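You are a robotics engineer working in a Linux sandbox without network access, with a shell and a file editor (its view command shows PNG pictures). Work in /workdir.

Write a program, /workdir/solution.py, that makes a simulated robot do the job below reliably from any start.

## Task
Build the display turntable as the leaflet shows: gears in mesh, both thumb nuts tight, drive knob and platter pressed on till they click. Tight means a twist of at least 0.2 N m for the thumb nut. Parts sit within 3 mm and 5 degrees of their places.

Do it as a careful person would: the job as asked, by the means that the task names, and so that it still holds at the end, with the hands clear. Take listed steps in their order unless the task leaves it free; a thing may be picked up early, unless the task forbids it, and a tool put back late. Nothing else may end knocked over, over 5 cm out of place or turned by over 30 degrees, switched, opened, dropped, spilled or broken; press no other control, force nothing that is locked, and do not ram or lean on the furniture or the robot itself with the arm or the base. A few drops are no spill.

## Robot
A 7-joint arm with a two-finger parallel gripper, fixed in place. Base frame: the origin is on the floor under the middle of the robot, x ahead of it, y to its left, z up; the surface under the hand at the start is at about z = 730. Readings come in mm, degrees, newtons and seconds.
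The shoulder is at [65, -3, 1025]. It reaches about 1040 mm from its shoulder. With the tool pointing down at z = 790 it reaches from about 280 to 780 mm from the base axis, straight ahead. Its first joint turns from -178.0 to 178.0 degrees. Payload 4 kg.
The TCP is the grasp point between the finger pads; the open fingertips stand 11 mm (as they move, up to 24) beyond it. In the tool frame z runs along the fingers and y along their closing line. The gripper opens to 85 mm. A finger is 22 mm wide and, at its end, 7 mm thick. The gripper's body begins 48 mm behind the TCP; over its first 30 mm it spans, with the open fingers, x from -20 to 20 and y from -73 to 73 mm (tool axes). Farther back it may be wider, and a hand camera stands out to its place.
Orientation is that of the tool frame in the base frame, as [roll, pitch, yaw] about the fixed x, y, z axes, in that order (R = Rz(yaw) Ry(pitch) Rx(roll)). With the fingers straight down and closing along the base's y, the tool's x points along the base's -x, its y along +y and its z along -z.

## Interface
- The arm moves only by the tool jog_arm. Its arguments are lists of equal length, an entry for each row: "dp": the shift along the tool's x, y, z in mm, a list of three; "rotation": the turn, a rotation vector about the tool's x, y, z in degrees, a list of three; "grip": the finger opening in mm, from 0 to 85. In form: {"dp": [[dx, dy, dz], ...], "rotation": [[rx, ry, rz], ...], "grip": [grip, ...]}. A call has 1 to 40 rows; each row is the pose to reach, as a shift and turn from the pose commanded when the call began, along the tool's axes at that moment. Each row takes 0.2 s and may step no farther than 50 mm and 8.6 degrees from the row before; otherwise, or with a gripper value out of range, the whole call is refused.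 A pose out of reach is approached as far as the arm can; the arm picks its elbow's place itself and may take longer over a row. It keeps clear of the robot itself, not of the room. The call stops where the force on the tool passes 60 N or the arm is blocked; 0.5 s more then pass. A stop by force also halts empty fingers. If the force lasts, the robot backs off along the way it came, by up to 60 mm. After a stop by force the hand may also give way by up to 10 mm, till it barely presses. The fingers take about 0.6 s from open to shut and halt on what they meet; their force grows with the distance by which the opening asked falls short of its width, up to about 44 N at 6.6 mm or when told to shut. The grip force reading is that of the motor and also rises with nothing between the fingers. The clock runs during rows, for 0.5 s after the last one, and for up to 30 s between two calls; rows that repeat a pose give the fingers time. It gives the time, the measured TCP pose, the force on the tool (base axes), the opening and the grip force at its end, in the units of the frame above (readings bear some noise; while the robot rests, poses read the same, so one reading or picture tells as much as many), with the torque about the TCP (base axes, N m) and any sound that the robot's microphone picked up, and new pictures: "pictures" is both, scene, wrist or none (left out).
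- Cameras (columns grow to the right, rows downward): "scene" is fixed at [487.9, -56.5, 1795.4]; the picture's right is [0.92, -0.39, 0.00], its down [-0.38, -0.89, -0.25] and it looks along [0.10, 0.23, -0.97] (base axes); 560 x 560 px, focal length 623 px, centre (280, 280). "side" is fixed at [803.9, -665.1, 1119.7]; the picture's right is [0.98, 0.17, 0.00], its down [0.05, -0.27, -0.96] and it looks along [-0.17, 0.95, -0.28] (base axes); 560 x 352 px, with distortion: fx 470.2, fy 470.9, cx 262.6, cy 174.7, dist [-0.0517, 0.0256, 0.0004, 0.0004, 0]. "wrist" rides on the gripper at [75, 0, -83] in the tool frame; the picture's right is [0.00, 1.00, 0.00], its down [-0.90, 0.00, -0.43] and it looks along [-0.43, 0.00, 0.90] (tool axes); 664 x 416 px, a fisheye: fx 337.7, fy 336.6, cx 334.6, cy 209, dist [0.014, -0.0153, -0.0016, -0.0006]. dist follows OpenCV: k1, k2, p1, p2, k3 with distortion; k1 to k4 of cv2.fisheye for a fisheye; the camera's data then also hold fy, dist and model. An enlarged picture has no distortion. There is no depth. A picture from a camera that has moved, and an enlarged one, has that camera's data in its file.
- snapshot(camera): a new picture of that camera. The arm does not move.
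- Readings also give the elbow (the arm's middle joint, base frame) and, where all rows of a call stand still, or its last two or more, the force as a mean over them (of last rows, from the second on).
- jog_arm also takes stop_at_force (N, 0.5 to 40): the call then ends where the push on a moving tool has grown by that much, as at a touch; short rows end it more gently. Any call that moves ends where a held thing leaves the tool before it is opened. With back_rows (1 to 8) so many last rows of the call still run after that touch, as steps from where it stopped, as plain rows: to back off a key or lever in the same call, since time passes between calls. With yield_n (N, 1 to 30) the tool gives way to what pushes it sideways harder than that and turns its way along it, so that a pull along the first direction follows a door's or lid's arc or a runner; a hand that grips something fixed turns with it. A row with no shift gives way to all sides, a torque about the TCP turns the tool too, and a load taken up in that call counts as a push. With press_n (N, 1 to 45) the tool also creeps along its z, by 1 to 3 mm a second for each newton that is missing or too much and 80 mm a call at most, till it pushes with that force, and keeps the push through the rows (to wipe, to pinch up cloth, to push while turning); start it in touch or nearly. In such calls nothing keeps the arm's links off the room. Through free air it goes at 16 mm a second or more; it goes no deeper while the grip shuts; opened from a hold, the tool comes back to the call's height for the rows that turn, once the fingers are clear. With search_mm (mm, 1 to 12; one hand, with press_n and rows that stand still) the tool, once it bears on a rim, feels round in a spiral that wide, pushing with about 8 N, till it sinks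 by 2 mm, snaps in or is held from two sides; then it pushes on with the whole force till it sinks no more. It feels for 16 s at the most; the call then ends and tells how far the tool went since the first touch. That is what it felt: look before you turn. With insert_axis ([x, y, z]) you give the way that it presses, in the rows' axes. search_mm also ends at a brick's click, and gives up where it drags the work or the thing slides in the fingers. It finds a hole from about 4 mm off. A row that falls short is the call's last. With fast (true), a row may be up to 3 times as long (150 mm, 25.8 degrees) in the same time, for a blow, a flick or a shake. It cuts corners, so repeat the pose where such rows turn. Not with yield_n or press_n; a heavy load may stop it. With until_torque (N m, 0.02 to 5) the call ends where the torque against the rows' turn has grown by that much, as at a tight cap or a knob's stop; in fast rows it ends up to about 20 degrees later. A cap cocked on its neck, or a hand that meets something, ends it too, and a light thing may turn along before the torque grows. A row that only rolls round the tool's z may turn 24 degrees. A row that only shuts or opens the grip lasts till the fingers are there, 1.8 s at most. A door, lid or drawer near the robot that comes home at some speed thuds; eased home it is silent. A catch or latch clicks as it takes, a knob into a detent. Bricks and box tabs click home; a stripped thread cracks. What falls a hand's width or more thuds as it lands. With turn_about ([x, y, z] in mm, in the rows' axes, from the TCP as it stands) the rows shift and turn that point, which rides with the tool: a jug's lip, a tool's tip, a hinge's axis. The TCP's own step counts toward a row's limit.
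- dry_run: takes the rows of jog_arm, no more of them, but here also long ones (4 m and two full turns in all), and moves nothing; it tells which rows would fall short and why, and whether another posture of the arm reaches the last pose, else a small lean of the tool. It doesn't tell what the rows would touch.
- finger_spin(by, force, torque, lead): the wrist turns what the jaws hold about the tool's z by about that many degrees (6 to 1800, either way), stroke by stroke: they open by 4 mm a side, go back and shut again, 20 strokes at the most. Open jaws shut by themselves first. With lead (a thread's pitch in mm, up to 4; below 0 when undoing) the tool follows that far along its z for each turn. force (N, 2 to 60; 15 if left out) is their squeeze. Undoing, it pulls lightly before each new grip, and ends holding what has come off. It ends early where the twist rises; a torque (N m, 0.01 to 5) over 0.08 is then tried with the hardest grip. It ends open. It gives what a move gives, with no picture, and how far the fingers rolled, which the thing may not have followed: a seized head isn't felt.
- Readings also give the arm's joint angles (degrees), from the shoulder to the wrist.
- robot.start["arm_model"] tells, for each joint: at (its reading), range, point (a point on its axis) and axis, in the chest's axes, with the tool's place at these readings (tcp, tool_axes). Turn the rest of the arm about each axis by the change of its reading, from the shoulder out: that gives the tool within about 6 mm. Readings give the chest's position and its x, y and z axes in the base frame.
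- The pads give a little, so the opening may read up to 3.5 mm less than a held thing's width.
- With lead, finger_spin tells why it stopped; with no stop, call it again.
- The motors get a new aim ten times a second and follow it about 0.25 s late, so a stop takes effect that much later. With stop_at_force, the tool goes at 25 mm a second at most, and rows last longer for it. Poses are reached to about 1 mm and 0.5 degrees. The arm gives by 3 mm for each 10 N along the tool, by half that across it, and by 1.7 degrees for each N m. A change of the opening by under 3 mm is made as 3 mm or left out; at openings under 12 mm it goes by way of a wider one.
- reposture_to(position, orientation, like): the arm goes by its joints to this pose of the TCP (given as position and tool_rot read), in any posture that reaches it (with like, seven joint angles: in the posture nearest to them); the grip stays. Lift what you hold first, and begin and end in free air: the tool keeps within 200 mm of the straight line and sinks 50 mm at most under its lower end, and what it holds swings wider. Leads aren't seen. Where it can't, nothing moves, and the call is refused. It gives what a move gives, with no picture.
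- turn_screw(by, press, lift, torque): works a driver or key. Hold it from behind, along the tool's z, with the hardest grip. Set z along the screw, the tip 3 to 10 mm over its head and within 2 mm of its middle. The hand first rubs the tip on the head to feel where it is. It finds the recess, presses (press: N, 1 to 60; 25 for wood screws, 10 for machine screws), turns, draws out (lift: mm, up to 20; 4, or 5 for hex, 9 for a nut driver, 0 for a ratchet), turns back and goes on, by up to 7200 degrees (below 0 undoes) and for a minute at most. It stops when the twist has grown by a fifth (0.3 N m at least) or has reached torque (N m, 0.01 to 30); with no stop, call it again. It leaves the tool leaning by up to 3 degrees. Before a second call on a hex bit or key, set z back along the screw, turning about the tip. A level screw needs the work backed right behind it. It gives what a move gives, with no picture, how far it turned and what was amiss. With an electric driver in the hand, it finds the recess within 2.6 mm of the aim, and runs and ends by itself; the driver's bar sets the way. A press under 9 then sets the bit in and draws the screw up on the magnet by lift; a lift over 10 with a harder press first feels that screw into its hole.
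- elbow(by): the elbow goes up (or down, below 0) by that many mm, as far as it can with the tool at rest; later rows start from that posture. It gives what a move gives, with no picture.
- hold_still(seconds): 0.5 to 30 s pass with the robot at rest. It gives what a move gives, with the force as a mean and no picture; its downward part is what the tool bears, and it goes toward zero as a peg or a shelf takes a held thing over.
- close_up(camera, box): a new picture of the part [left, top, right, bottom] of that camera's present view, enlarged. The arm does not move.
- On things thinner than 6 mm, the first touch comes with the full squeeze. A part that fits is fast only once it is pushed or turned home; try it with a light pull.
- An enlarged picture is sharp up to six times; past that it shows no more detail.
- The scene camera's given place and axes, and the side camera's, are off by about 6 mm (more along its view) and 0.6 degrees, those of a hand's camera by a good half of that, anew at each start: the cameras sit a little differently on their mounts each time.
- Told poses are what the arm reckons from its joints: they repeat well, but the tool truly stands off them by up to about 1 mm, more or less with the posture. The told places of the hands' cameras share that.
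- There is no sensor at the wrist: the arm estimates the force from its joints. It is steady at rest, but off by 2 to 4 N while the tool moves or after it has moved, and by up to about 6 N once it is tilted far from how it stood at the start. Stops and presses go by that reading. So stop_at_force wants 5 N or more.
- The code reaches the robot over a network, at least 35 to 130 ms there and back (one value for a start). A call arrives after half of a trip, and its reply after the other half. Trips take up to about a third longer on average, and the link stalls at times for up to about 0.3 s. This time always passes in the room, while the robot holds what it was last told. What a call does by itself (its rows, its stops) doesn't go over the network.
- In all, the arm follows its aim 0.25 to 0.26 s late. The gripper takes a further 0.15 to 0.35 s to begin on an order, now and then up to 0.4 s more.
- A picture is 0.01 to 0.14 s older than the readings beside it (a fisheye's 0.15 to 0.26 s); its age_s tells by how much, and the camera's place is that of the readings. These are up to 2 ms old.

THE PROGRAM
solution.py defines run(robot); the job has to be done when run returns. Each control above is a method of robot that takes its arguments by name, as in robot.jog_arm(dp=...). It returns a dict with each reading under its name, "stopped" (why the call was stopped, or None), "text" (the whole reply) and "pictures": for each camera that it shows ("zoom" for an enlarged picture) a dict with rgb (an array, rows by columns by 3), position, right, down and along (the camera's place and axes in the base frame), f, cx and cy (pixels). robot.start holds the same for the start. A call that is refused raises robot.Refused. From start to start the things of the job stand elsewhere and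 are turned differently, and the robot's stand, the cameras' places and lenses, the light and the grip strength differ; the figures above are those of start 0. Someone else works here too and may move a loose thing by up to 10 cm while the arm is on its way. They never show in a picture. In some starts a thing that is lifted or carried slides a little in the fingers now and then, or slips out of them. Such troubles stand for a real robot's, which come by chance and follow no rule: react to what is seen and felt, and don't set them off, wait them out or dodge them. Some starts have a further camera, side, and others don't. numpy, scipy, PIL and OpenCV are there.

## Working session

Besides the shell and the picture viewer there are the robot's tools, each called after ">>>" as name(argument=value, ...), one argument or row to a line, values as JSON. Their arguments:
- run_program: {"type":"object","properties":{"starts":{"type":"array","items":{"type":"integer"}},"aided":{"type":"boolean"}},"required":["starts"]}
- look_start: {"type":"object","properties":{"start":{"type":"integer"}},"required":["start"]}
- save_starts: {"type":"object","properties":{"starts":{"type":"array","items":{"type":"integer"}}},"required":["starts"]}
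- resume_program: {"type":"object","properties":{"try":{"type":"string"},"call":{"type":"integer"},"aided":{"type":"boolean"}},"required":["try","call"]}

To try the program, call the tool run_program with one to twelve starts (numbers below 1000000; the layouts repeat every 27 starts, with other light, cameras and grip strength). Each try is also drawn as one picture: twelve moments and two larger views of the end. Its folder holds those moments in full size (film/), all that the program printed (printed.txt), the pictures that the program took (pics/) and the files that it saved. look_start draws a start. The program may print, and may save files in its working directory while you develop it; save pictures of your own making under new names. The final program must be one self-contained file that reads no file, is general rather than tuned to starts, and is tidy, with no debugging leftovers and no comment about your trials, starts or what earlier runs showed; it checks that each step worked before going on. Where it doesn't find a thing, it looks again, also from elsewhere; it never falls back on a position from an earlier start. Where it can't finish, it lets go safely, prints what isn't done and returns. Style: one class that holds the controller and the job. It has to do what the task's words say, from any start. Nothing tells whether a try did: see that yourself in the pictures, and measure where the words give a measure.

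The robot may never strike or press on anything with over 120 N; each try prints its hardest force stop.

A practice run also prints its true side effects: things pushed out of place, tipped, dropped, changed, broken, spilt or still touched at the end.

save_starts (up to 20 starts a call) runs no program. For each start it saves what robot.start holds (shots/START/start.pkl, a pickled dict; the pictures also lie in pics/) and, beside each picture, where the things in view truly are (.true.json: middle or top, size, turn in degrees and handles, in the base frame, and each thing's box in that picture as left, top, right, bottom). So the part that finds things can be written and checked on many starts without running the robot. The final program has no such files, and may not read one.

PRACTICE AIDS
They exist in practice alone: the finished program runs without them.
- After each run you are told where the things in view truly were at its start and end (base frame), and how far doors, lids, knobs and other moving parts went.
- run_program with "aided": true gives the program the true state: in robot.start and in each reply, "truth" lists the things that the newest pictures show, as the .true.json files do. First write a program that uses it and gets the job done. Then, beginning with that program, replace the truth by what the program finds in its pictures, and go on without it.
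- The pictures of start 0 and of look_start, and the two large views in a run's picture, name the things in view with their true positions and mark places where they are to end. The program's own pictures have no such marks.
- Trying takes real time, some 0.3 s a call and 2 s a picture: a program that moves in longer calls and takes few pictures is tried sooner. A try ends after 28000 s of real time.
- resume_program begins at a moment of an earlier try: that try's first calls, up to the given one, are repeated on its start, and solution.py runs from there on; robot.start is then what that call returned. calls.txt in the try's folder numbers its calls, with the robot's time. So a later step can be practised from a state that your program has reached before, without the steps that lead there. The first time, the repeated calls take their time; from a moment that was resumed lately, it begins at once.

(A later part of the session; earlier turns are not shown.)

```bash
cd /workdir && cat dev/devhook.py dev/e5.py; cat runs/008_start0/printed.txt
```

```text
import pickle as _pk
def _fmt(x):
    if isinstance(x, SimpleNamespace) and hasattr(x, 'support'):
        return f'<{_fmt(x.pose)} sup {x.support:.2f} n {x.count}>'
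    if isinstance(x, np.ndarray) and x.shape == (4, 4):
        z = x[:3, 2] * np.sign(x[2, 2])
        return f'({x[0,3]:.2f} {x[1,3]:.2f} {x[2,3]:.2f} | yaw {heading(x[:3,0]):.2f} tip {np.degrees(z[0]):.2f} {np.degrees(z[1]):.2f})'
    if isinstance(x, (float, np.floating)): return f'{x:.2f}'
    if isinstance(x, np.ndarray): return str(np.round(x, 2).tolist())
    return str(x)
_STD = ('clock','position','tool_rot','force','torque','opening','grasp_force','joint angles','elbow','chest position','chest axes','mean force',"joints allow a turn about the tool's z of",'stops so far')
class _Spy:
    def __init__(s, robot):
        s._r = robot; s.start = robot.start; s.Refused = robot.Refused; s.n = 0; s.truth = robot.start.get('truth')
    def __getattr__(s, name):
        def call(**kw):
            r = getattr(s._r, name)(**kw); s.n += 1
            if r.get('truth'): s.truth = r['truth']
            if 'position' in r:
                extra = [l for l in r['text'].split('\n') if l.split(':')[0] not in _STD]
                opt = {k: (len(v) if k == 'dp' else v[-1] if k == 'grip' else v) for k, v in kw.items() if k != 'rotation'}
                print(f"  #{s.n} {name} {' '.join(f'{k}={_fmt(v)}' for k, v in opt.items())} -> {r['position']} F{r['force']} Tz{r['torque'][2]} w{r['opening']} q{np.round(r['joint angles']).astype(int).tolist()} t{r['clock']}", r['stopped'] or '', extra or '')
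            return r
        return call
def _note(self, *a): print(f'[{self.robot.n}]', *[_fmt(x) for x in a])
TurntableBuilder.note = _note
def _from_truth(self):
    T = self.robot.snapshot(camera='scene')['truth'] + self.robot.start['truth']
    seen = set(); self.loose = []
    for o in T:
        key = (o['name'], tuple(o['centre']))
        if key in seen or 'yaw' not in o: continue
        seen.add(key); c = o['centre']
        if o['name'] == 'turntable base': self.base = upright((c[0], c[1], 732), o['yaw'])
        elif o['name'] == 'leaflet': self.leaflet = upright((c[0], c[1], 732), o['yaw']) @ frame((0, -96.5, 0), (-27, 0, 0))
        elif o['name'] in SHAPES: self.loose.append(SimpleNamespace(kind=o['name'], pose=upright((c[0], c[1], 732), o['yaw'])))
TurntableBuilder.from_truth = _from_truth
def run(robot):
    b = TurntableBuilder(_Spy(robot)); b.from_truth()
    if b.leaflet is None: b.leaflet = upright((738,448,732), -45) @ frame((0, -96.5, 0), (-27, 0, 0))
    b.calibrate()
    def place(kind, x, mouth, seat, yaw=None):
        thing = [t for t in b.loose if t.kind == kind][0]
        try: b.pick(thing)
        except RuntimeError as e:
            print(e); b.from_truth(); b.loose=[t for t in b.loose if distance_to(SHAPES['base'], b.base, t.pose[None,:3,3])[0]>5]; b.base[2,3]=b.mat_z
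            thing = [t for t in b.loose if t.kind == kind][0]; b.pick(thing)
        yaw = b.facing()
        def tool_for(z, yaw, dx=0):
            t = hand_pose((0,0,0), yaw); t = frame(rotation=swing((t @ b.held.pose)[:3,2], UP)) @ t
            return shifted(t, carry(b.base, (x,0,z)) - (t @ b.held.pose)[:3,3] - level(yaw)*dx)
        if kind == 'bridge bar':
            def tool_for(z, yaw, dx=0): return shifted(b.base @ frame((0,0,z)), -level(b.facing())*dx) @ inverse(b.held.pose)
        b.travel(tool_for(80, yaw, 55))
        v = b.measure_held(); v2 = b.measure_base(0, 140)
        if kind in ('yellow gear','red gear'):
            mate = 'white gear' if kind == 'yellow gear' else 'yellow gear'
            pm, c1 = tooth_phase(v2, mate, b.base @ frame((PINS[mate],0,14)))
            ph, c2 = tooth_phase(v, kind, b.tool @ b.held.pose)
            line = heading(b.base[:3,0])
            want = line + 180/TEETH[kind] - (pm - line - 180) * TEETH[mate]/TEETH[kind]
            d = wrap(want - ph, 360/TEETH[kind]); b.note('phase', pm, c1, ph, c2, d); yaw += d
        b.line_to(tool_for(max(mouth+4,62), yaw), rest=0)
        b.line_to(tool_for(mouth+4, yaw), step=10, rest=3)
        b.note('hover', inverse(b.base) @ b.tool @ b.held.pose)
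        b.line_to(tool_for(seat-1.5, yaw), step=1.5, rest=1, stop_at_force=8)
        b.note('down', inverse(b.base) @ b.tool @ b.held.pose)
        return seat
    def release(kind, x, seat):
        b.set_grip(SHAPES[kind].grip_width+9); b.held=None; b.fitted.append((kind, frame((x,0,seat))))
        b.line_to(shifted(b.aim, UP*70), step=15)
    for kind in ('white gear','yellow gear','red gear'):
        place(kind, PINS[kind], 30, 14); release(kind, PINS[kind], 14)
    for x in POSTS:
        place('spacer', x, 57, 12); release('spacer', x, 12)
    place('bridge bar', 0, 58, 35); release('bridge bar', 0, 35)
    place('thumb nut', POSTS[0], 57, 51)
    for k in range(2):
        b.read(b.robot.finger_spin(by=1800, torque=0.35, lead=1.25)); b.aim=b.tool.copy()
        b.note('spun', inverse(b.base) @ b.tool @ b.held.pose); print(b.reply['text'])
    release('thumb nut', POSTS[0], 44)
    b.measure_base()
  #2 jog_arm dp=21 grip=85.00 -> [634.6, 248.4, 903.8] F[-0.1, -2.1, -0.4] Tz0.03 w85.2 q[35, 51, 28, 56, -23, 77, 49] t4.8  
[3] calibration view 0 0 <(644.54 272.97 730.31 | yaw 148.15 tip 0.17 0.05) sup 0.46 n 371>
  #4 jog_arm dp=6 grip=85.00 -> [641.8, 260.5, 972.5] F[-0.4, -1.4, -2.2] Tz0.14 w85.2 q[34, 51, 30, 43, -23, 90, 46] t8.1  
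[5] calibration view 0 0 <(644.91 273.04 731.67 | yaw 148.22 tip 0.01 0.03) sup 0.51 n 377>
  #6 jog_arm dp=18 grip=85.00 -> [672.8, 261.0, 894.1] F[-1.6, -1.5, -0.2] Tz0.04 w85.2 q[26, 58, 11, 41, -9, 82, 141] t13.8  
[7] calibration view 100 0 <(648.90 268.29 719.75 | yaw 149.71 tip -0.13 0.08) sup 1.00 n 369>
  #8 jog_arm dp=8 grip=85.00 -> [617.7, 231.8, 866.3] F[0.4, -2.9, -1.0] Tz0.29 w85.2 q[26, 35, 6, 101, -16, 16, 152] t17.6  
[9] calibration view 100 28 <(654.19 271.34 719.96 | yaw 149.37 tip 0.16 -0.10) sup 0.72 n 355>
  #10 jog_arm dp=18 grip=85.00 -> [569.3, 216.2, 861.6] F[0.2, -4.2, 0.1] Tz0.27 w85.2 q[34, 31, 16, 114, -62, 10, 96] t22.0  
[11] calibration view 0 30 <(650.45 271.50 720.06 | yaw 149.66 tip -0.14 0.12) sup 0.97 n 364>
  #12 jog_arm dp=18 grip=85.00 -> [573.6, 265.6, 850.7] F[-1.2, -1.5, 0.3] Tz0.07 w85.2 q[58, 41, 44, 108, -72, 27, -5] t26.3  
[13] calibration view -100 28 <(650.50 275.51 721.44 | yaw 149.60 tip -0.04 0.08) sup 0.97 n 358>
  #14 jog_arm dp=8 grip=85.00 -> [629.5, 292.4, 883.1] F[-2.0, -1.5, -2.1] Tz0.02 w85.2 q[46, 60, 55, 53, -46, 84, -46] t28.7  
[15] calibration view -100 0 <(645.43 273.35 720.38 | yaw 149.69 tip 0.16 0.02) sup 0.98 n 374>
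[15] calibrated (1.45 2.91 -12.08 | yaw -0.30 tip 0.02 -0.03) (646.76 270.53 732.16 | yaw 149.98 tip 0.00 0.00) 0.12
[15] plan white gear 44.85 0 43.10 34
  #16 jog_arm dp=16 grip=34.00 -> [486.8, 425.3, 845.1] F[-0.4, -1.5, -1.5] Tz0.02 w34.3 q[63, 54, 39, 68, -32, 69, 20] t32.6  
[17] loose white gear <(486.86 425.01 732.37 | yaw -141.00 tip 0.01 -0.11) sup 0.92 n 187>
  #18 jog_arm dp=3 grip=34.00 -> [487.3, 424.9, 796.3] F[0.5, -1.6, 0.2] Tz0.09 w34.3 q[63, 57, 38, 70, -35, 64, 22] t34.0  
  #19 jog_arm dp=10 grip=34.00 stop_at_force=8 -> [486.7, 424.9, 766.1] F[0.2, -1.1, -1.1] Tz0.09 w34.3 q[62, 60, 36, 71, -36, 60, 23] t36.5  
  #20 jog_arm dp=3 grip=0.00 -> [487.6, 425.3, 766.9] F[0.5, -0.6, -1.2] Tz0.05 w18.0 q[62, 60, 36, 71, -36, 61, 23] t38.1  
  #21 jog_arm dp=7 grip=0.00 -> [487.7, 425.6, 847.1] F[-1.5, -1.5, 0.5] Tz0.06 w18.0 q[62, 54, 39, 67, -33, 70, 20] t40.0  
  #22 jog_arm dp=10 grip=0.00 -> [595.0, 238.1, 847.1] F[-1.1, -2.4, -0.2] Tz0.05 w18.0 q[41, 51, 35, 72, -29, 66, 55] t42.6  
[23] held white gear <(594.73 237.07 812.68 | yaw -126.00 tip -0.43 0.07) sup 0.87 n 131> (-0.97 0.28 34.42 | yaw -174.20 tip 0.25 0.41) (-0.66 0.00 34.53 | yaw -174.20 tip 0.17 0.02)
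[24] base <(646.58 270.62 732.16 | yaw 149.96 tip 0.00 0.00) sup 0.99 n 367>
  #25 jog_arm dp=3 grip=0.00 -> [622.7, 285.9, 828.6] F[-0.5, -3.8, -1.4] Tz-0.02 w18.0 q[41, 58, 34, 59, -31, 72, 50] t44.0  
  #26 jog_arm dp=6 grip=0.00 -> [622.4, 286.3, 800.7] F[0.6, -3.3, -2.1] Tz-0.03 w18.0 q[41, 60, 33, 61, -31, 68, 50] t46.0  
[26] hover (28.80 -0.26 34.13 | yaw 84.14 tip -0.09 -0.15)
  #27 jog_arm dp=16 grip=0.00 stop_at_force=8 -> [622.7, 286.3, 780.6] F[-1.5, -2.4, 1.2] Tz0.09 w18.0 q[40, 61, 33, 61, -31, 66, 51] t49.7  
[27] down (28.54 -0.41 14.03 | yaw 84.14 tip -0.09 -0.15)
  #28 jog_arm dp=3 grip=27.00 -> [622.5, 286.1, 779.9] F[-1.1, -1.8, -1.3] Tz0.05 w26.9 q[40, 61, 33, 61, -31, 66, 51] t51.3  
  #29 jog_arm dp=7 grip=27.00 -> [622.5, 286.0, 849.6] F[0.3, -1.9, 1.8] Tz0.06 w26.9 q[41, 57, 35, 58, -30, 74, 49] t53.2  
[29] plan yellow gear 52.69 0 36.89 34
  #30 jog_arm dp=12 grip=34.00 -> [363.5, 397.7, 846.2] F[-1.8, -2.5, -1.8] Tz0.15 w33.7 q[76, 42, 38, 93, -30, 56, 26] t56.2  
[31] loose yellow gear <(362.97 398.22 732.22 | yaw -141.00 tip 0.03 -0.06) sup 0.90 n 133>
  #32 jog_arm dp=3 grip=34.00 -> [364.1, 398.2, 796.2] F[-0.8, -2.6, -1.1] Tz0.09 w33.7 q[74, 47, 36, 95, -34, 50, 29] t57.5  
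  #33 jog_arm dp=10 grip=34.00 stop_at_force=8 -> [363.7, 398.1, 767.0] F[0.4, -1.0, 0.5] Tz0.08 w33.7 q[73, 49, 34, 96, -36, 46, 30] t60.1  
  #34 jog_arm dp=3 grip=0.00 -> [363.8, 398.1, 767.1] F[0.7, -1.2, 0.5] Tz0.08 w16.8 q[73, 49, 34, 96, -36, 46, 30] t61.6  
  #35 jog_arm dp=7 grip=0.00 -> [363.5, 398.3, 846.9] F[-1.6, -2.7, -0.3] Tz0.05 w16.8 q[76, 42, 39, 93, -31, 56, 26] t63.6  
  #36 jog_arm dp=13 grip=0.00 -> [638.3, 212.9, 847.0] F[-0.1, -1.6, 0.4] Tz0.03 w16.8 q[35, 54, 34, 63, -29, 70, 57] t66.7  
[37] held yellow gear <(637.66 211.99 812.18 | yaw -134.20 tip 0.36 0.31) sup 0.87 n 68> (-1.05 0.03 34.83 | yaw -166.10 tip -0.34 0.05) (-0.40 0.00 34.88 | yaw -166.10 tip 0.03 0.14)
[38] base <(646.28 270.60 732.16 | yaw 149.96 tip 0.00 0.00) sup 0.99 n 281>
[38] phase 144.90 0.55 -144.18 0.56 -2.03
  #39 jog_arm dp=3 grip=0.00 -> [665.8, 260.8, 829.1] F[-0.9, -2.1, 0.8] Tz0.05 w16.8 q[35, 62, 35, 50, -32, 75, 50] t68.1  
  #40 jog_arm dp=6 grip=0.00 -> [666.0, 260.5, 801.3] F[-0.9, -2.3, 0.5] Tz0.07 w16.8 q[35, 63, 34, 52, -32, 72, 50] t69.9  
[40] hover (-21.95 -0.21 34.31 | yaw 74.24 tip -0.26 -0.14)
  #41 jog_arm dp=16 grip=0.00 stop_at_force=8 -> [665.7, 260.5, 780.9] F[-0.1, -1.8, 2.0] Tz0.1 w16.8 q[35, 65, 33, 53, -32, 70, 51] t73.6  
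[41] down (-21.75 -0.06 13.91 | yaw 74.24 tip -0.16 -0.14)
  #42 jog_arm dp=3 grip=27.00 -> [665.9, 260.5, 780.1] F[0.4, -1.6, 0.6] Tz0.11 w26.9 q[35, 65, 33, 53, -32, 70, 51] t75.2  
  #43 jog_arm dp=7 grip=27.00 -> [665.8, 260.2, 850.0] F[-0.5, -1.8, -0.8] Tz0.12 w26.9 q[35, 60, 35, 50, -31, 77, 50] t77.2  
[43] plan red gear 52.26 0 29.21 34
  #44 jog_arm dp=13 grip=34.00 -> [456.2, 512.6, 846.3] F[-0.5, -2.1, 0.1] Tz-0.01 w33.7 q[66, 59, 37, 53, -32, 76, 16] t80.3  
[45] loose red gear <(455.64 512.10 732.49 | yaw 70.00 tip 0.08 -0.09) sup 0.90 n 172>
  #46 jog_arm dp=3 grip=34.00 -> [456.5, 511.9, 797.2] F[-0.1, -2.3, -0.6] Tz0.12 w33.7 q[66, 62, 35, 56, -33, 70, 17] t81.7  
  #47 jog_arm dp=10 grip=34.00 stop_at_force=8 -> [455.9, 512.2, 766.5] F[-0.7, -2.5, -1.3] Tz0.06 w33.7 q[66, 65, 35, 57, -34, 67, 18] t84.2  
  #48 jog_arm dp=3 grip=0.00 -> [456.0, 512.2, 766.5] F[-0.5, -2.5, -1.2] Tz0.08 w17.7 q[66, 65, 35, 57, -34, 67, 18] t85.8  
  #49 jog_arm dp=7 grip=0.00 -> [456.1, 511.8, 846.6] F[-0.6, -0.9, 0.2] Tz0.05 w17.7 q[66, 59, 36, 53, -31, 76, 16] t87.7  
  #50 jog_arm dp=14 grip=0.00 -> [668.3, 194.9, 846.3] F[1.0, -1.3, 0.4] Tz-0.07 w17.7 q[32, 57, 35, 57, -30, 73, 58] t91.1  
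[51] held red gear <(668.62 194.27 812.02 | yaw 77.50 tip -0.56 0.06) sup 0.79 n 119> (-0.32 0.35 34.28 | yaw -17.50 tip 0.32 0.12) (-0.24 0.00 34.01 | yaw -17.50 tip 0.13 -0.22)
[52] base <(646.52 270.21 732.16 | yaw 149.96 tip 0.00 0.00) sup 0.94 n 229>
[52] phase 147.04 0.55 0.00 0.00 -11.13
  #53 jog_arm dp=3 grip=0.00 -> [696.6, 242.5, 828.7] F[-1.6, -1.8, -0.8] Tz0.02 w17.7 q[31, 66, 36, 40, -32, 81, 40] t92.5  
  #54 jog_arm dp=6 grip=0.00 -> [696.6, 242.5, 801.0] F[-1.4, -1.6, -3.0] Tz0.09 w17.7 q[31, 67, 35, 42, -32, 77, 41] t94.3  
[54] hover (-57.46 -0.46 34.56 | yaw -83.57 tip 0.10 -0.10)
  #55 jog_arm dp=16 grip=0.00 stop_at_force=8 -> [696.5, 242.2, 787.7] F[0.9, -1.9, -0.5] Tz0.13 w17.7 q[31, 68, 34, 43, -32, 76, 41] t97.7 stopped in row 14: the force on the tool changed by as much as was asked; the commanded pose now lies on the row's line, as far along as the tool got ["stopped in row 14: the force on the tool changed by as much as was asked; the commanded pose now lies on the row's line, as far along as the tool got"]
[55] down (-57.52 -0.09 21.26 | yaw -83.47 tip 0.08 -0.20)
  #56 jog_arm dp=3 grip=27.00 -> [696.5, 242.2, 787.7] F[1.1, -1.5, -1.2] Tz0.14 w27.2 q[31, 68, 34, 43, -32, 76, 41] t99.2  
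  #57 jog_arm dp=7 grip=27.00 -> [696.5, 241.6, 857.2] F[-0.5, -0.2, -0.1] Tz0.0 w27.2 q[30, 64, 34, 38, -30, 84, 39] t101.2  
[57] plan spacer 61.61 0 39.71 34
  #58 jog_arm dp=16 grip=34.00 -> [290.2, 427.4, 839.9] F[-0.5, -1.1, -1.2] Tz0.03 w34.3 q[83, 40, 34, 96, -28, 52, 23] t105.0  
[59] loose spacer <(289.57 426.24 731.97 | yaw -159.00 tip 0.00 -0.06) sup 0.99 n 112>
  #60 jog_arm dp=3 grip=34.00 -> [289.8, 426.4, 789.6] F[-0.8, -2.9, 1.3] Tz0.02 w34.3 q[81, 44, 31, 99, -30, 45, 26] t106.3  
  #61 jog_arm dp=10 grip=34.00 stop_at_force=8 -> [289.9, 426.6, 760.6] F[-0.5, -0.5, 0.1] Tz0.03 w34.3 q[80, 48, 29, 100, -33, 42, 28] t108.9  
  #62 jog_arm dp=3 grip=0.00 -> [289.9, 426.7, 760.6] F[-0.3, -0.4, 0.2] Tz0.03 w18.0 q[80, 48, 29, 99, -33, 42, 28] t110.4  
  #63 jog_arm dp=7 grip=0.00 -> [289.9, 426.2, 840.3] F[-0.9, 0.4, 1.1] Tz0.11 w18.0 q[83, 40, 34, 97, -28, 52, 24] t112.4  
  #64 jog_arm dp=18 grip=0.00 -> [710.1, 173.0, 840.4] F[-0.1, -1.4, 1.4] Tz0.0 w18.0 q[25, 62, 31, 45, -28, 78, 57] t116.5  
[65] held spacer <(709.49 172.18 812.66 | yaw -160.80 tip 0.03 -0.29) sup 0.97 n 68> (-1.16 -0.07 27.73 | yaw -139.20 tip -0.07 -0.07) (-0.66 0.00 28.63 | yaw -139.20 tip -0.15 -0.03)
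[66] base <(645.97 270.01 732.16 | yaw 149.93 tip 0.00 0.00) sup 0.72 n 194>
  #67 jog_arm dp=3 grip=0.00 -> [735.6, 219.0, 821.3] F[0.2, -1.0, -1.2] Tz0.1 w18.0 q[24, 71, 30, 26, -29, 86, 49] t118.0  
  #68 jog_arm dp=4 grip=0.00 -> [735.2, 220.1, 821.0] F[0.4, -1.2, -1.0] Tz0.07 w18.0 q[24, 71, 30, 27, -29, 85, 49] t119.3  
[68] hover (-102.31 -0.40 61.11 | yaw 49.37 tip 0.23 0.03)
  #69 jog_arm dp=35 grip=0.00 stop_at_force=8 -> [735.7, 219.1, 772.4] F[1.6, -2.7, 3.5] Tz0.02 w18.0 q[24, 73, 29, 31, -28, 79, 50] t126.9  
[69] down (-103.29 0.17 12.50 | yaw 49.37 tip 0.33 0.13)
  #70 jog_arm dp=3 grip=27.00 -> [735.5, 218.8, 772.2] F[1.0, -2.2, 1.2] Tz0.02 w26.4 q[24, 74, 29, 30, -29, 80, 50] t129.2  
  #71 jog_arm dp=7 grip=27.00 -> [735.3, 219.9, 840.6] F[-0.8, -1.7, 0.9] Tz0.01 w26.9 q[23, 70, 29, 25, -27, 88, 49] t131.2  
[71] plan spacer 43.85 0 16.32 34
  #72 jog_arm dp=13 grip=34.00 -> [446.0, 371.1, 840.1] F[-0.5, -0.6, 0.9] Tz0.13 w33.7 q[63, 45, 34, 85, -28, 58, 22] t134.4  
[73] loose spacer <(447.11 372.16 732.34 | yaw 82.00 tip -0.05 -0.06) sup 0.96 n 111>
  #74 jog_arm dp=3 grip=34.00 -> [446.5, 372.2, 789.7] F[-1.0, -1.4, 0.4] Tz0.07 w33.7 q[62, 50, 33, 87, -32, 53, 25] t135.8  
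  #75 jog_arm dp=10 grip=34.00 stop_at_force=8 -> [446.6, 372.7, 760.2] F[-1.3, -2.9, 0.5] Tz0.05 w33.7 q[61, 53, 31, 88, -33, 50, 26] t138.3  
  #76 jog_arm dp=3 grip=0.00 -> [446.6, 372.7, 760.2] F[-1.3, -2.8, 0.5] Tz0.04 w17.7 q[61, 53, 31, 88, -33, 50, 26] t139.9  
  #77 jog_arm dp=7 grip=0.00 -> [446.9, 372.5, 840.2] F[0.6, -1.7, 0.9] Tz-0.06 w17.7 q[63, 46, 35, 84, -29, 59, 23] t141.8  
  #78 jog_arm dp=7 grip=0.00 -> [529.4, 274.1, 840.0] F[-0.5, -0.8, -0.1] Tz0.14 w17.7 q[47, 46, 30, 83, -25, 59, 49] t143.8  
[79] held spacer <(529.51 273.89 812.94 | yaw 97.80 tip -0.10 0.13) sup 0.91 n 68> (0.02 0.39 27.06 | yaw -38.00 tip 0.24 0.56) (0.09 0.00 27.85 | yaw -38.00 tip 0.28 0.30)
[80] base <(646.93 271.18 732.16 | yaw 149.99 tip 0.00 0.00) sup 0.81 n 179>
  #81 jog_arm dp=3 grip=0.00 -> [557.5, 323.3, 820.7] F[0.0, -2.8, 0.4] Tz-0.01 w17.7 q[47, 53, 29, 71, -26, 63, 44] t145.4  
  #82 jog_arm dp=4 grip=0.00 -> [557.4, 323.1, 820.2] F[-0.7, -2.8, 0.2] Tz-0.03 w17.7 q[47, 53, 29, 71, -26, 63, 44] t146.8  
[82] hover (103.30 -0.04 60.98 | yaw -52.19 tip 0.16 -0.06)
  #83 jog_arm dp=35 grip=0.00 stop_at_force=8 -> [557.9, 323.0, 771.7] F[1.1, -2.4, 3.0] Tz-0.03 w17.7 q[46, 57, 28, 72, -28, 58, 46] t154.3  
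[83] down (102.95 -0.21 12.48 | yaw -52.19 tip -0.14 -0.06)
  #84 jog_arm dp=3 grip=27.00 -> [557.3, 323.2, 769.1] F[-1.5, -0.4, 1.0] Tz-0.02 w27.5 q[46, 57, 28, 73, -28, 58, 46] t155.9  
  #85 jog_arm dp=7 grip=27.00 -> [557.5, 323.4, 839.3] F[-0.1, -0.7, -0.8] Tz0.03 w27.5 q[47, 51, 29, 70, -25, 66, 43] t157.8  
[85] plan bridge bar -45.00 0 10.79 48
  #86 jog_arm dp=19 grip=48.00 -> [526.8, 237.1, 836.5] F[-0.7, -0.3, -1.8] Tz-0.06 w48.5 q[56, 51, 54, 88, -44, 64, -37] t162.2  
[87] loose bridge bar <(526.41 236.79 732.59 | yaw -44.56 tip -0.22 -0.03) sup 1.00 n 184>
  #88 jog_arm dp=3 grip=48.00 -> [526.0, 236.5, 788.0] F[-0.3, -0.4, 0.5] Tz-0.02 w48.5 q[56, 55, 52, 91, -49, 59, -34] t163.7  
  #89 jog_arm dp=10 grip=48.00 stop_at_force=8 -> [526.2, 236.6, 758.3] F[-1.2, -0.5, -0.3] Tz0.02 w48.5 q[55, 57, 50, 92, -51, 56, -33] t166.2  
  #90 jog_arm dp=3 grip=0.00 -> [526.1, 236.7, 758.5] F[-1.4, -0.2, 0.2] Tz-0.01 w32.0 q[55, 57, 50, 92, -51, 56, -33] t167.8  
  #91 jog_arm dp=7 grip=0.00 -> [526.1, 237.3, 838.4] F[-0.4, -1.5, -0.6] Tz0.04 w32.0 q[57, 51, 55, 89, -44, 64, -37] t169.7  
  #92 jog_arm dp=31 grip=0.00 -> [619.4, 223.6, 838.7] F[0.0, -2.7, 0.0] Tz0.05 w32.0 q[25, 50, 7, 68, -5, 62, 131] t176.5  
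[93] held bridge bar <(619.44 223.74 812.50 | yaw 149.62 tip 0.04 0.24) sup 0.99 n 117> (0.12 0.18 26.20 | yaw -0.22 tip 0.11 -0.13) (0.11 0.00 25.91 | yaw -0.24 tip 0.04 -0.07)
[94] base <(646.88 270.98 732.16 | yaw 149.90 tip 0.00 0.00) sup 0.83 n 67>
  #95 jog_arm dp=3 grip=0.00 -> [646.5, 271.0, 820.3] F[0.4, -0.4, -1.7] Tz0.0 w32.0 q[27, 58, 6, 55, -6, 67, 128] t178.1  
  #96 jog_arm dp=4 grip=0.00 -> [646.6, 270.9, 820.5] F[0.4, -0.6, -1.7] Tz0.0 w32.0 q[27, 57, 6, 55, -6, 67, 128] t179.4  
[96] hover (0.32 -0.06 62.14 | yaw 0.21 tip -0.11 0.07)
  #97 jog_arm dp=20 grip=0.00 stop_at_force=8 -> [646.6, 270.9, 793.5] F[-0.5, -1.9, 2.2] Tz0.21 w32.0 q[27, 59, 7, 56, -7, 64, 129] t183.9  
[97] down (0.37 -0.06 35.14 | yaw 0.21 tip -0.21 0.07)
  #98 jog_arm dp=3 grip=41.00 -> [646.7, 270.8, 791.1] F[0.6, -0.9, -1.2] Tz0.19 w40.8 q[27, 60, 7, 57, -7, 64, 129] t185.3  
  #99 jog_arm dp=7 grip=41.00 -> [646.1, 270.6, 861.8] F[-0.3, -1.5, -0.8] Tz-0.12 w40.8 q[27, 55, 6, 53, -6, 72, 128] t187.2  
[99] plan thumb nut 36.58 0 38.80 42
  #100 jog_arm dp=20 grip=42.00 -> [413.6, 262.0, 838.2] F[-0.7, -1.2, -0.8] Tz-0.05 w40.8 q[61, 36, 36, 106, -28, 48, 27] t191.8  
[101] loose thumb nut <(413.68 262.28 731.97 | yaw 10.99 tip 1.83 0.88) sup 0.92 n 116>
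  #102 jog_arm dp=3 grip=42.00 -> [415.1, 262.7, 788.5] F[-1.1, 1.5, -2.4] Tz0.07 w40.8 q[57, 42, 32, 105, -32, 44, 29] t193.1  
  #103 jog_arm dp=10 grip=42.00 stop_at_force=8 -> [414.9, 262.9, 757.7] F[0.2, -0.7, 0.2] Tz-0.06 w40.8 q[55, 45, 29, 106, -34, 40, 31] t195.7  
  #104 jog_arm dp=3 grip=0.00 -> [415.0, 263.0, 758.0] F[0.4, -0.7, 0.6] Tz-0.06 w24.0 q[55, 45, 29, 106, -34, 40, 31] t197.2  
  #105 jog_arm dp=7 grip=0.00 -> [414.8, 262.6, 838.5] F[-1.1, -1.4, -1.4] Tz0.07 w24.0 q[60, 37, 36, 103, -27, 51, 26] t199.2  
  #106 jog_arm dp=12 grip=0.00 -> [708.8, 172.6, 838.2] F[-0.9, -0.8, -1.9] Tz-0.01 w24.0 q[24, 62, 28, 44, -25, 78, 56] t202.2  
[107] held thumb nut <(708.61 172.63 812.20 | yaw 34.21 tip 0.13 0.43) sup 0.76 n 88> (-0.07 0.01 26.00 | yaw 25.70 tip -0.44 0.50) (-0.63 0.00 26.06 | yaw 25.69 tip -0.09 0.22)
[108] base <(645.44 270.27 732.16 | yaw 149.98 tip 0.00 0.00) sup 0.81 n 137>
  #109 jog_arm dp=3 grip=0.00 -> [734.8, 218.7, 820.3] F[-0.3, -0.6, -0.7] Tz-0.01 w24.0 q[23, 71, 27, 26, -26, 85, 49] t203.6  
  #110 jog_arm dp=4 grip=0.00 -> [735.0, 219.0, 819.0] F[-0.4, 0.0, -0.6] Tz0.07 w24.0 q[23, 71, 27, 26, -26, 85, 49] t204.9  
[110] hover (-102.98 -0.57 60.85 | yaw -115.78 tip -0.00 0.06)
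  #111 jog_arm dp=9 grip=0.00 stop_at_force=8 -> [735.4, 217.9, 809.6] F[0.8, -3.7, 3.1] Tz0.12 w24.0 q[23, 72, 27, 27, -26, 84, 49] t207.3  
[111] down (-103.92 0.23 51.45 | yaw -115.78 tip 0.10 -0.04)
  #112 finger_spin by=1800 torque=0.35 lead=1.25 -> [736.1, 218.7, 805.7] F[0.8, -3.6, -0.4] Tz-0.01 w36.7 q[22, 71, 23, 29, -22, 82, -162] t270.2  ['fingers rolled: 930.0', 'strokes: 6']
[112] spun (-104.35 -1.07 47.55 | yaw 34.12 tip -0.17 1.30)
clock: 270.2
position: [736.1, 218.7, 805.7]
tool_rot: [179.7, 0.6, -150.2]
force: [0.8, -3.6, -0.4]
mean force: [0.72, -3.63, -0.44]
torque: [0.55, 0.28, -0.01]
opening: 36.7
grasp_force: 0.0
joint angles: [22.5, 71.0, 22.9, 28.7, -22.3, 81.9, -161.7]
elbow: [431.0, 147.0, 1159.1]
chest position: [-0.1, 0.2, 1024.8]
chest axes: [[1.0, 0.0, 0.0], [0.0, 1.0, 0.0], [0.0, 0.0, 1.0]]
fingers rolled: 930.0
strokes: 6
  #113 finger_spin by=1800 torque=0.35 lead=1.25 -> [735.6, 218.4, 801.6] F[-0.3, -2.2, -0.7] Tz0.01 w35.5 q[22, 71, 21, 30, -20, 81, -153] t342.3  ['fingers rolled: 890.0', 'strokes: 6']
[113] spun (-104.27 -0.37 43.45 | yaw 44.02 tip 0.20 0.82)
clock: 342.3
position: [735.6, 218.4, 801.6]
tool_rot: [-179.6, 0.4, -140.3]
force: [-0.3, -2.2, -0.7]
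mean force: [-0.37, -2.18, -0.76]
torque: [0.35, -0.05, 0.01]
opening: 35.5
grasp_force: 0.1
joint angles: [22.4, 70.9, 20.6, 29.5, -19.5, 80.8, -152.6]
elbow: [429.9, 146.0, 1161.0]
chest position: [-0.1, 0.2, 1024.8]
chest axes: [[1.0, 0.0, 0.0], [0.0, 1.0, 0.0], [0.0, 0.0, 1.0]]
fingers rolled: 890.0
strokes: 6
  #114 jog_arm dp=3 grip=35.00 -> [735.5, 218.4, 801.5] F[-0.4, -2.1, -0.7] Tz0.02 w35.5 q[22, 71, 21, 30, -20, 81, -153] t343.4  
  #115 jog_arm dp=7 grip=35.00 -> [735.5, 218.2, 872.2] F[-0.6, -1.7, 0.5] Tz0.03 w35.5 q[21, 69, 21, 21, -19, 91, -154] t345.5  
[116] base <(646.14 270.36 732.16 | yaw 150.00 tip 0.00 0.00) sup 0.91 n 121>
```

View /workdir/runs/008_start0/film.png

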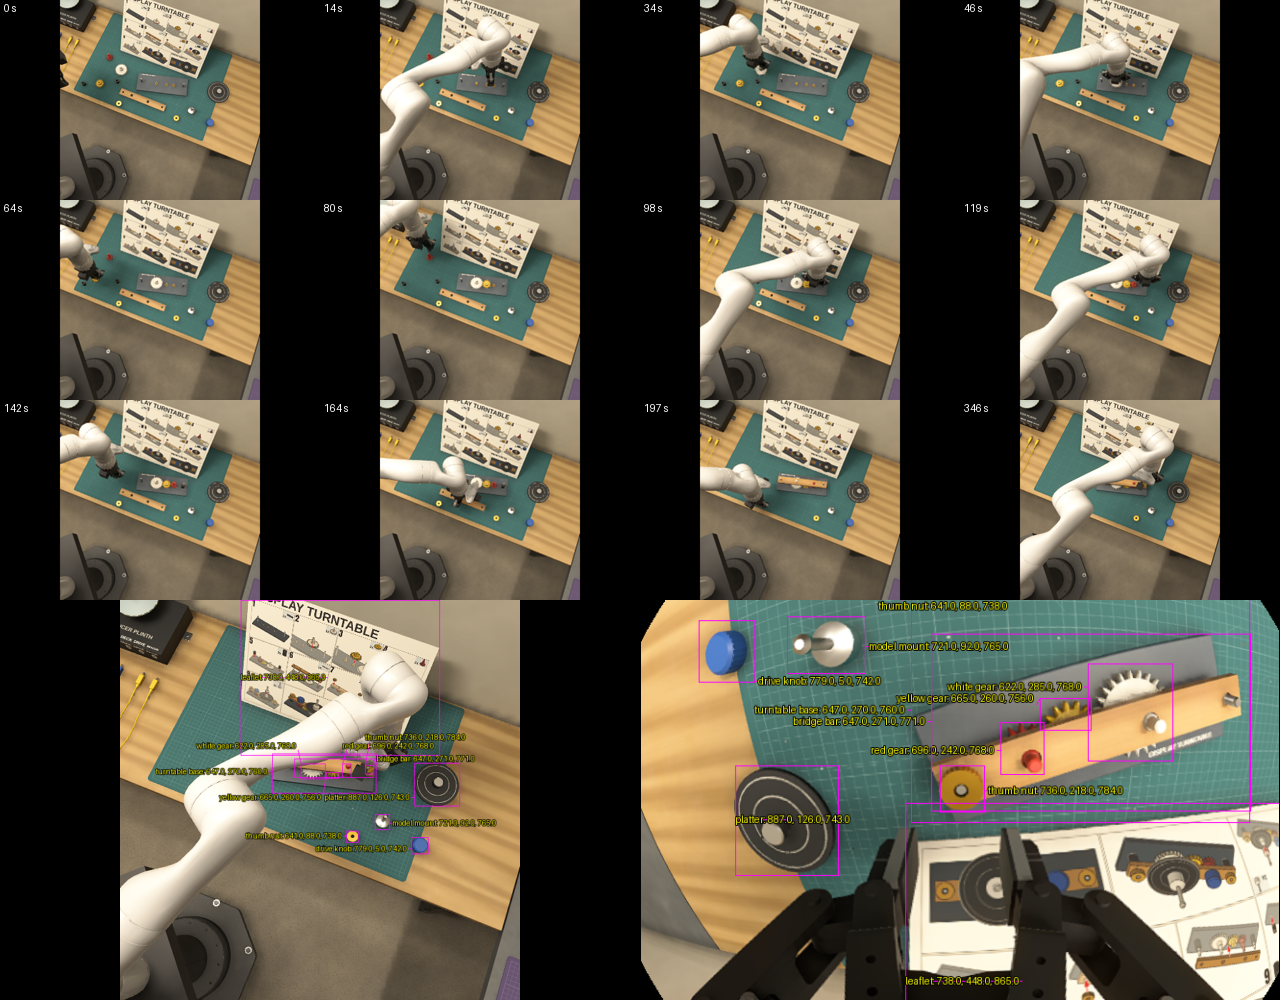

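```bash
cd /workdir && ls runs/008_start0 runs/008_start0/film runs/008_start0/pics | head -80; tail -20 runs/008_start0/calls.txt; ls runs/003_start0/pics runs/003_start0; cat shots/0/pics/000_scene.true.json | python3 -c "
import json,sys
d=json.load(sys.stdin)
for k,v in d.items():
    if k!='things': print(k,v)
for t in d['things']: print(t)"
```

```text
runs/008_start0:
calls.txt
film
film.png
pics
printed.txt
solution.py

runs/008_start0/film:
00_0s.png
01_14s.png
02_34s.png
03_46s.png
04_64s.png
05_80s.png
06_98s.png
07_119s.png
08_142s.png
09_164s.png
10_197s.png
11_346s.png

runs/008_start0/pics:
000_scene.json
000_scene.png
000_side.json
000_side.png
000_wrist.json
000_wrist.png
001_scene.json
001_scene.png
003_zoom.json
003_zoom.png
006_zoom.json
006_zoom.png
009_zoom.json
009_zoom.png
011_zoom.json
011_zoom.png
014_zoom.json
014_zoom.png
016_zoom.json
016_zoom.png
019_zoom.json
019_zoom.png
021_zoom.json
021_zoom.png
029_zoom.json
029_zoom.png
030_zoom.json
030_zoom.png
039_zoom.json
039_zoom.png
047_zoom.json
047_zoom.png
048_zoom.json
048_zoom.png
058_zoom.json
058_zoom.png
066_zoom.json
066_zoom.png
067_zoom.json
067_zoom.png
076_zoom.json
076_zoom.png
083_zoom.json
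083_zoom.png
084_zoom.json
084_zoom.png
094_zoom.json
094_zoom.png
101_zoom.json
101_zoom.png
102_zoom.json
102_zoom.png
110_zoom.json
110_zoom.png
118_zoom.json
118_zoom.png
119_zoom.json
97 183.9 s jog_arm
98 185.3 s jog_arm
99 187.2 s jog_arm
100 191.8 s jog_arm
101 191.9 s close_up
102 193.1 s jog_arm
103 195.7 s jog_arm
104 197.2 s jog_arm
105 199.2 s jog_arm
106 202.2 s jog_arm
107 202.2 s close_up
108 202.3 s close_up
109 203.6 s jog_arm
110 204.9 s jog_arm
111 207.3 s jog_arm
112 270.2 s finger_spin
113 342.3 s finger_spin
114 343.4 s jog_arm
115 345.5 s jog_arm
116 345.6 s close_up
runs/003_start0:
calls.txt
film
film.png
pics
printed.txt
solution.py

runs/003_start0/pics:
000_scene.json
000_scene.png
000_side.json
000_side.png
000_wrist.json
000_wrist.png
006_wrist.json
006_wrist.png
007_zoom.json
007_zoom.png
012_wrist.json
012_wrist.png
013_zoom.json
013_zoom.png
019_wrist.json
019_wrist.png
020_zoom.json
020_zoom.png
026_wrist.json
026_wrist.png
027_zoom.json
027_zoom.png
033_wrist.json
033_wrist.png
034_zoom.json
034_zoom.png
040_wrist.json
040_wrist.png
041_zoom.json
041_zoom.png
046_wrist.json
046_wrist.png
047_zoom.json
047_zoom.png
048_wrist.json
048_wrist.png
049_zoom.json
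049_zoom.png
050_wrist.json
050_wrist.png
051_zoom.json
051_zoom.png
052_wrist.json
052_wrist.png
053_zoom.json
053_zoom.png
054_wrist.json
054_wrist.png
055_zoom.json
055_zoom.png
056_wrist.json
056_wrist.png
057_zoom.json
057_zoom.png
064_wrist.json
064_wrist.png
065_zoom.json
065_zoom.png
070_wrist.json
070_wrist.png
071_zoom.json
071_zoom.png
077_wrist.json
077_wrist.png
078_zoom.json
078_zoom.png
time_s 0.0
{'name': 'turntable base', 'centre': [647.0, 270.0, 760.0], 'size': [250.0, 90.0, 57.0], 'yaw': 150.0, 'tilt': 0, 'foot_top_z': [732.0, 789.0], 'box': [213, 204, 359, 270]}
{'name': 'red gear', 'centre': [456.0, 512.0, 754.0], 'size': [35.0, 35.0, 44.0], 'yaw': 70.0, 'tilt': 0, 'foot_top_z': [732.0, 776.0], 'box': [129, 149, 149, 171]}
{'name': 'yellow gear', 'centre': [363.0, 398.0, 742.0], 'size': [45.0, 45.0, 20.0], 'yaw': -141.0, 'tilt': 0, 'foot_top_z': [732.0, 752.0], 'box': [99, 221, 125, 247]}
{'name': 'white gear', 'centre': [487.0, 425.0, 754.0], 'size': [65.0, 65.0, 44.0], 'yaw': -141.0, 'tilt': 0, 'foot_top_z': [732.0, 776.0], 'box': [153, 178, 190, 213]}
{'name': 'bridge bar', 'centre': [527.0, 237.0, 736.0], 'size': [236.0, 32.0, 9.0], 'yaw': -45.0, 'tilt': 0, 'foot_top_z': [732.0, 741.0], 'box': [165, 247, 297, 313]}
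{'name': 'spacer', 'centre': [290.0, 426.0, 743.0], 'size': [18.0, 18.0, 23.0], 'yaw': -159.0, 'tilt': 0, 'foot_top_z': [732.0, 755.0], 'box': [59, 227, 73, 241]}
{'name': 'spacer', 'centre': [447.0, 372.0, 743.0], 'size': [18.0, 18.0, 23.0], 'yaw': 82.0, 'tilt': 0, 'foot_top_z': [732.0, 755.0], 'box': [154, 221, 167, 235]}
{'name': 'model mount', 'centre': [721.0, 92.0, 765.0], 'size': [32.0, 32.0, 66.0], 'yaw': 86.0, 'tilt': 0, 'foot_top_z': [732.0, 798.0], 'box': [357, 300, 377, 321]}
{'name': 'thumb nut', 'centre': [414.0, 263.0, 738.0], 'size': [26.0, 26.0, 13.0], 'yaw': 11.0, 'tilt': 0, 'foot_top_z': [732.0, 745.0], 'box': [157, 282, 173, 298]}
{'name': 'thumb nut', 'centre': [641.0, 88.0, 738.0], 'size': [26.0, 26.0, 13.0], 'yaw': -140.0, 'tilt': 0, 'foot_top_z': [732.0, 745.0], 'box': [317, 323, 333, 339]}
{'name': 'drive knob', 'centre': [779.0, 5.0, 742.0], 'size': [36.0, 36.0, 20.0], 'yaw': -111.0, 'tilt': 6, 'foot_top_z': [729.0, 754.0], 'box': [408, 332, 431, 355]}
{'name': 'platter', 'centre': [887.0, 126.0, 743.0], 'size': [110.0, 110.0, 22.0], 'yaw': 170.0, 'tilt': 0, 'foot_top_z': [732.0, 754.0], 'box': [412, 228, 475, 288]}
{'name': 'yellow lead', 'centre': [227.0, 587.0, 732.0], 'corners': [[155.0, 537.0, 732.0], [177.0, 518.0, 732.0], [313.0, 645.0, 736.0], [284.0, 673.0, 736.0]], 'top_z': 737.0, 'box': [0, 122, 43, 209]}
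{'name': 'yellow plug', 'centre': [328.0, 660.0, 736.0], 'size': [13.0, 13.0, 46.0], 'yaw': -45.0, 'tilt': 90, 'foot_top_z': [730.0, 743.0], 'box': [41, 108, 54, 130]}
{'name': 'yellow plug', 'centre': [299.0, 688.0, 736.0], 'size': [13.0, 13.0, 46.0], 'yaw': -45.0, 'tilt': 90, 'foot_top_z': [730.0, 743.0], 'box': [22, 101, 36, 123]}
{'name': 'blue lead', 'centre': [152.0, 661.0, 732.0], 'corners': [[77.0, 611.0, 732.0], [98.0, 590.0, 732.0], [238.0, 719.0, 736.0], [210.0, 747.0, 736.0]], 'top_z': 737.0}
```

```bash
cd /workdir && python3 dev/mont.py /tmp/leaf.png 3 520 runs/003_start0/pics/0{49,51,53,55,57,47}_zoom.png; cat dev/mont.py
```

```text
import sys, glob, numpy as np
from PIL import Image, ImageDraw
def mont(files, out, cols=3, size=500):
    ims=[]
    for f in files:
        im=Image.open(f).convert('RGB'); s=size/max(im.size); im=im.resize((int(im.size[0]*s),int(im.size[1]*s)),Image.LANCZOS)
        ImageDraw.Draw(im).text((3,3),f.split('/')[-1],fill=(255,0,255)); ims.append(im)
    h=max(i.size[1] for i in ims); rows=(len(ims)+cols-1)//cols
    M=Image.new('RGB',(size*cols,h*rows))
    for k,im in enumerate(ims): M.paste(im,((k%cols)*size,(k//cols)*h))
    M.save(out)
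if __name__=='__main__':
    mont(sys.argv[4:], sys.argv[1], int(sys.argv[2]), int(sys.argv[3]))
```

View /tmp/leaf.png

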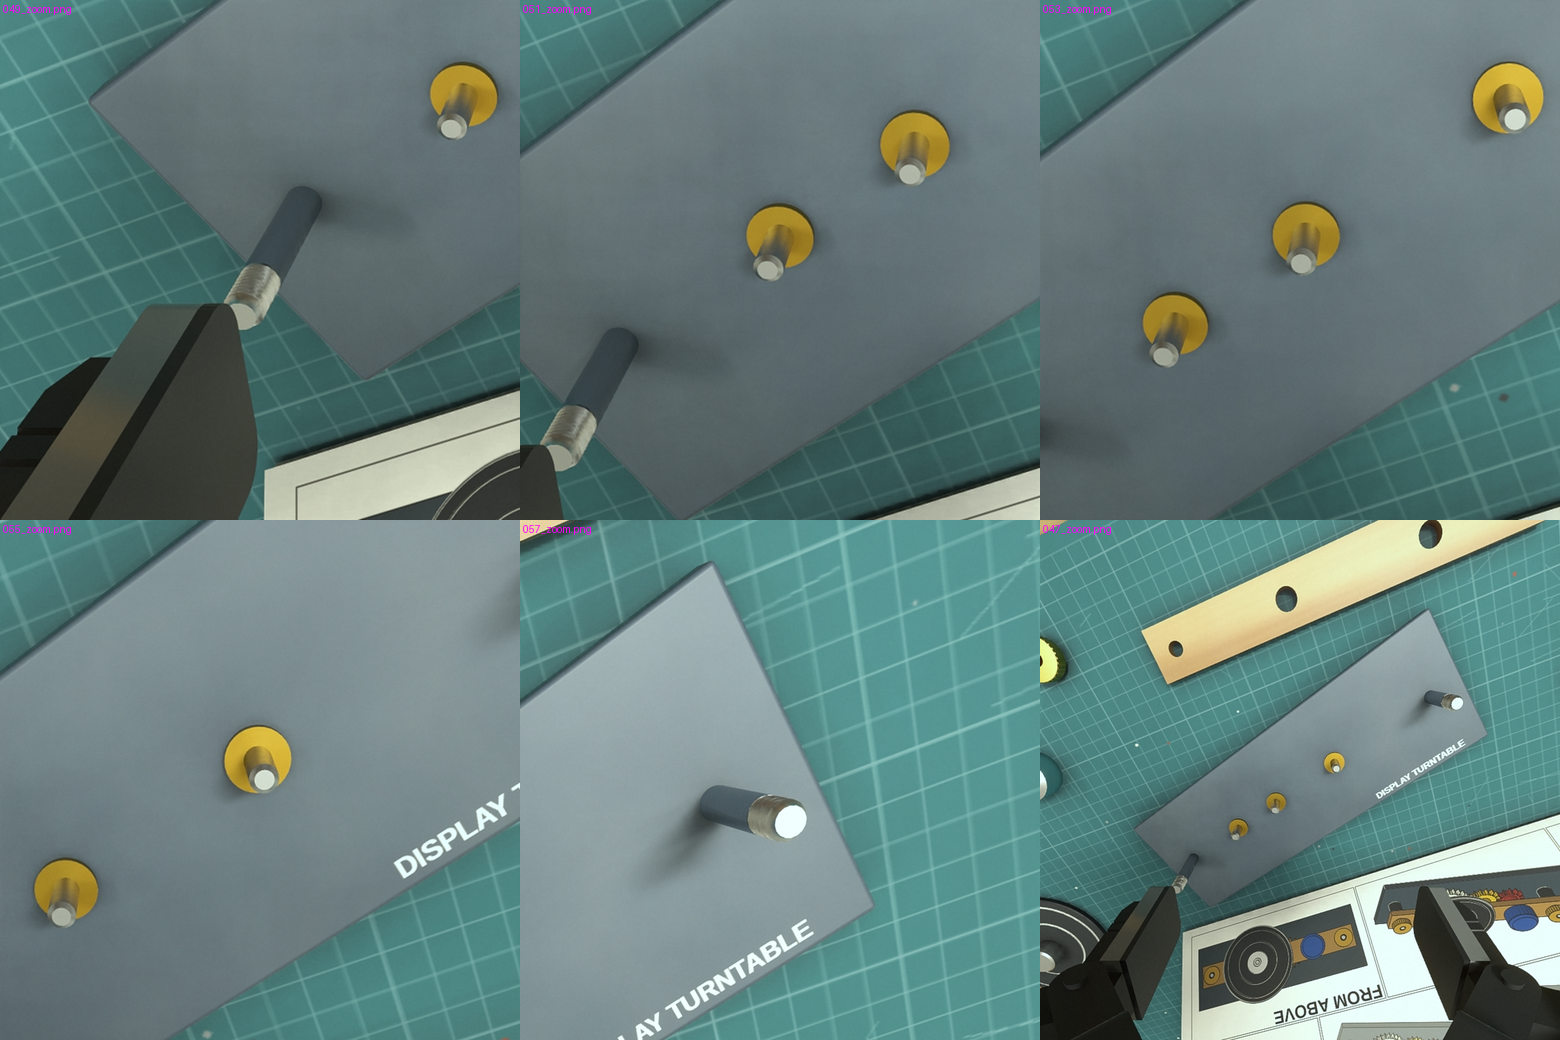

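```bash
cd /workdir && ls runs/002_start0/pics runs/004_start0/pics | grep png | tr '\n' ' '; python3 dev/mont.py /tmp/leaf.png 6 250 runs/002_start0/pics/*zoom.png runs/004_start0/pics/*zoom.png runs/003_start0/pics/0{07,13,20,27,34,41,65,71,78}_zoom.png
```

```text
000_scene.png 000_side.png 000_wrist.png 001_zoom.png 002_zoom.png 003_zoom.png 004_zoom.png 005_zoom.png 006_zoom.png 007_zoom.png 008_zoom.png 009_zoom.png 010_zoom.png 011_zoom.png 012_zoom.png 013_zoom.png 000_scene.png 000_side.png 000_wrist.png 033_zoom.png 034_zoom.png 035_zoom.png 036_zoom.png 037_zoom.png 
```

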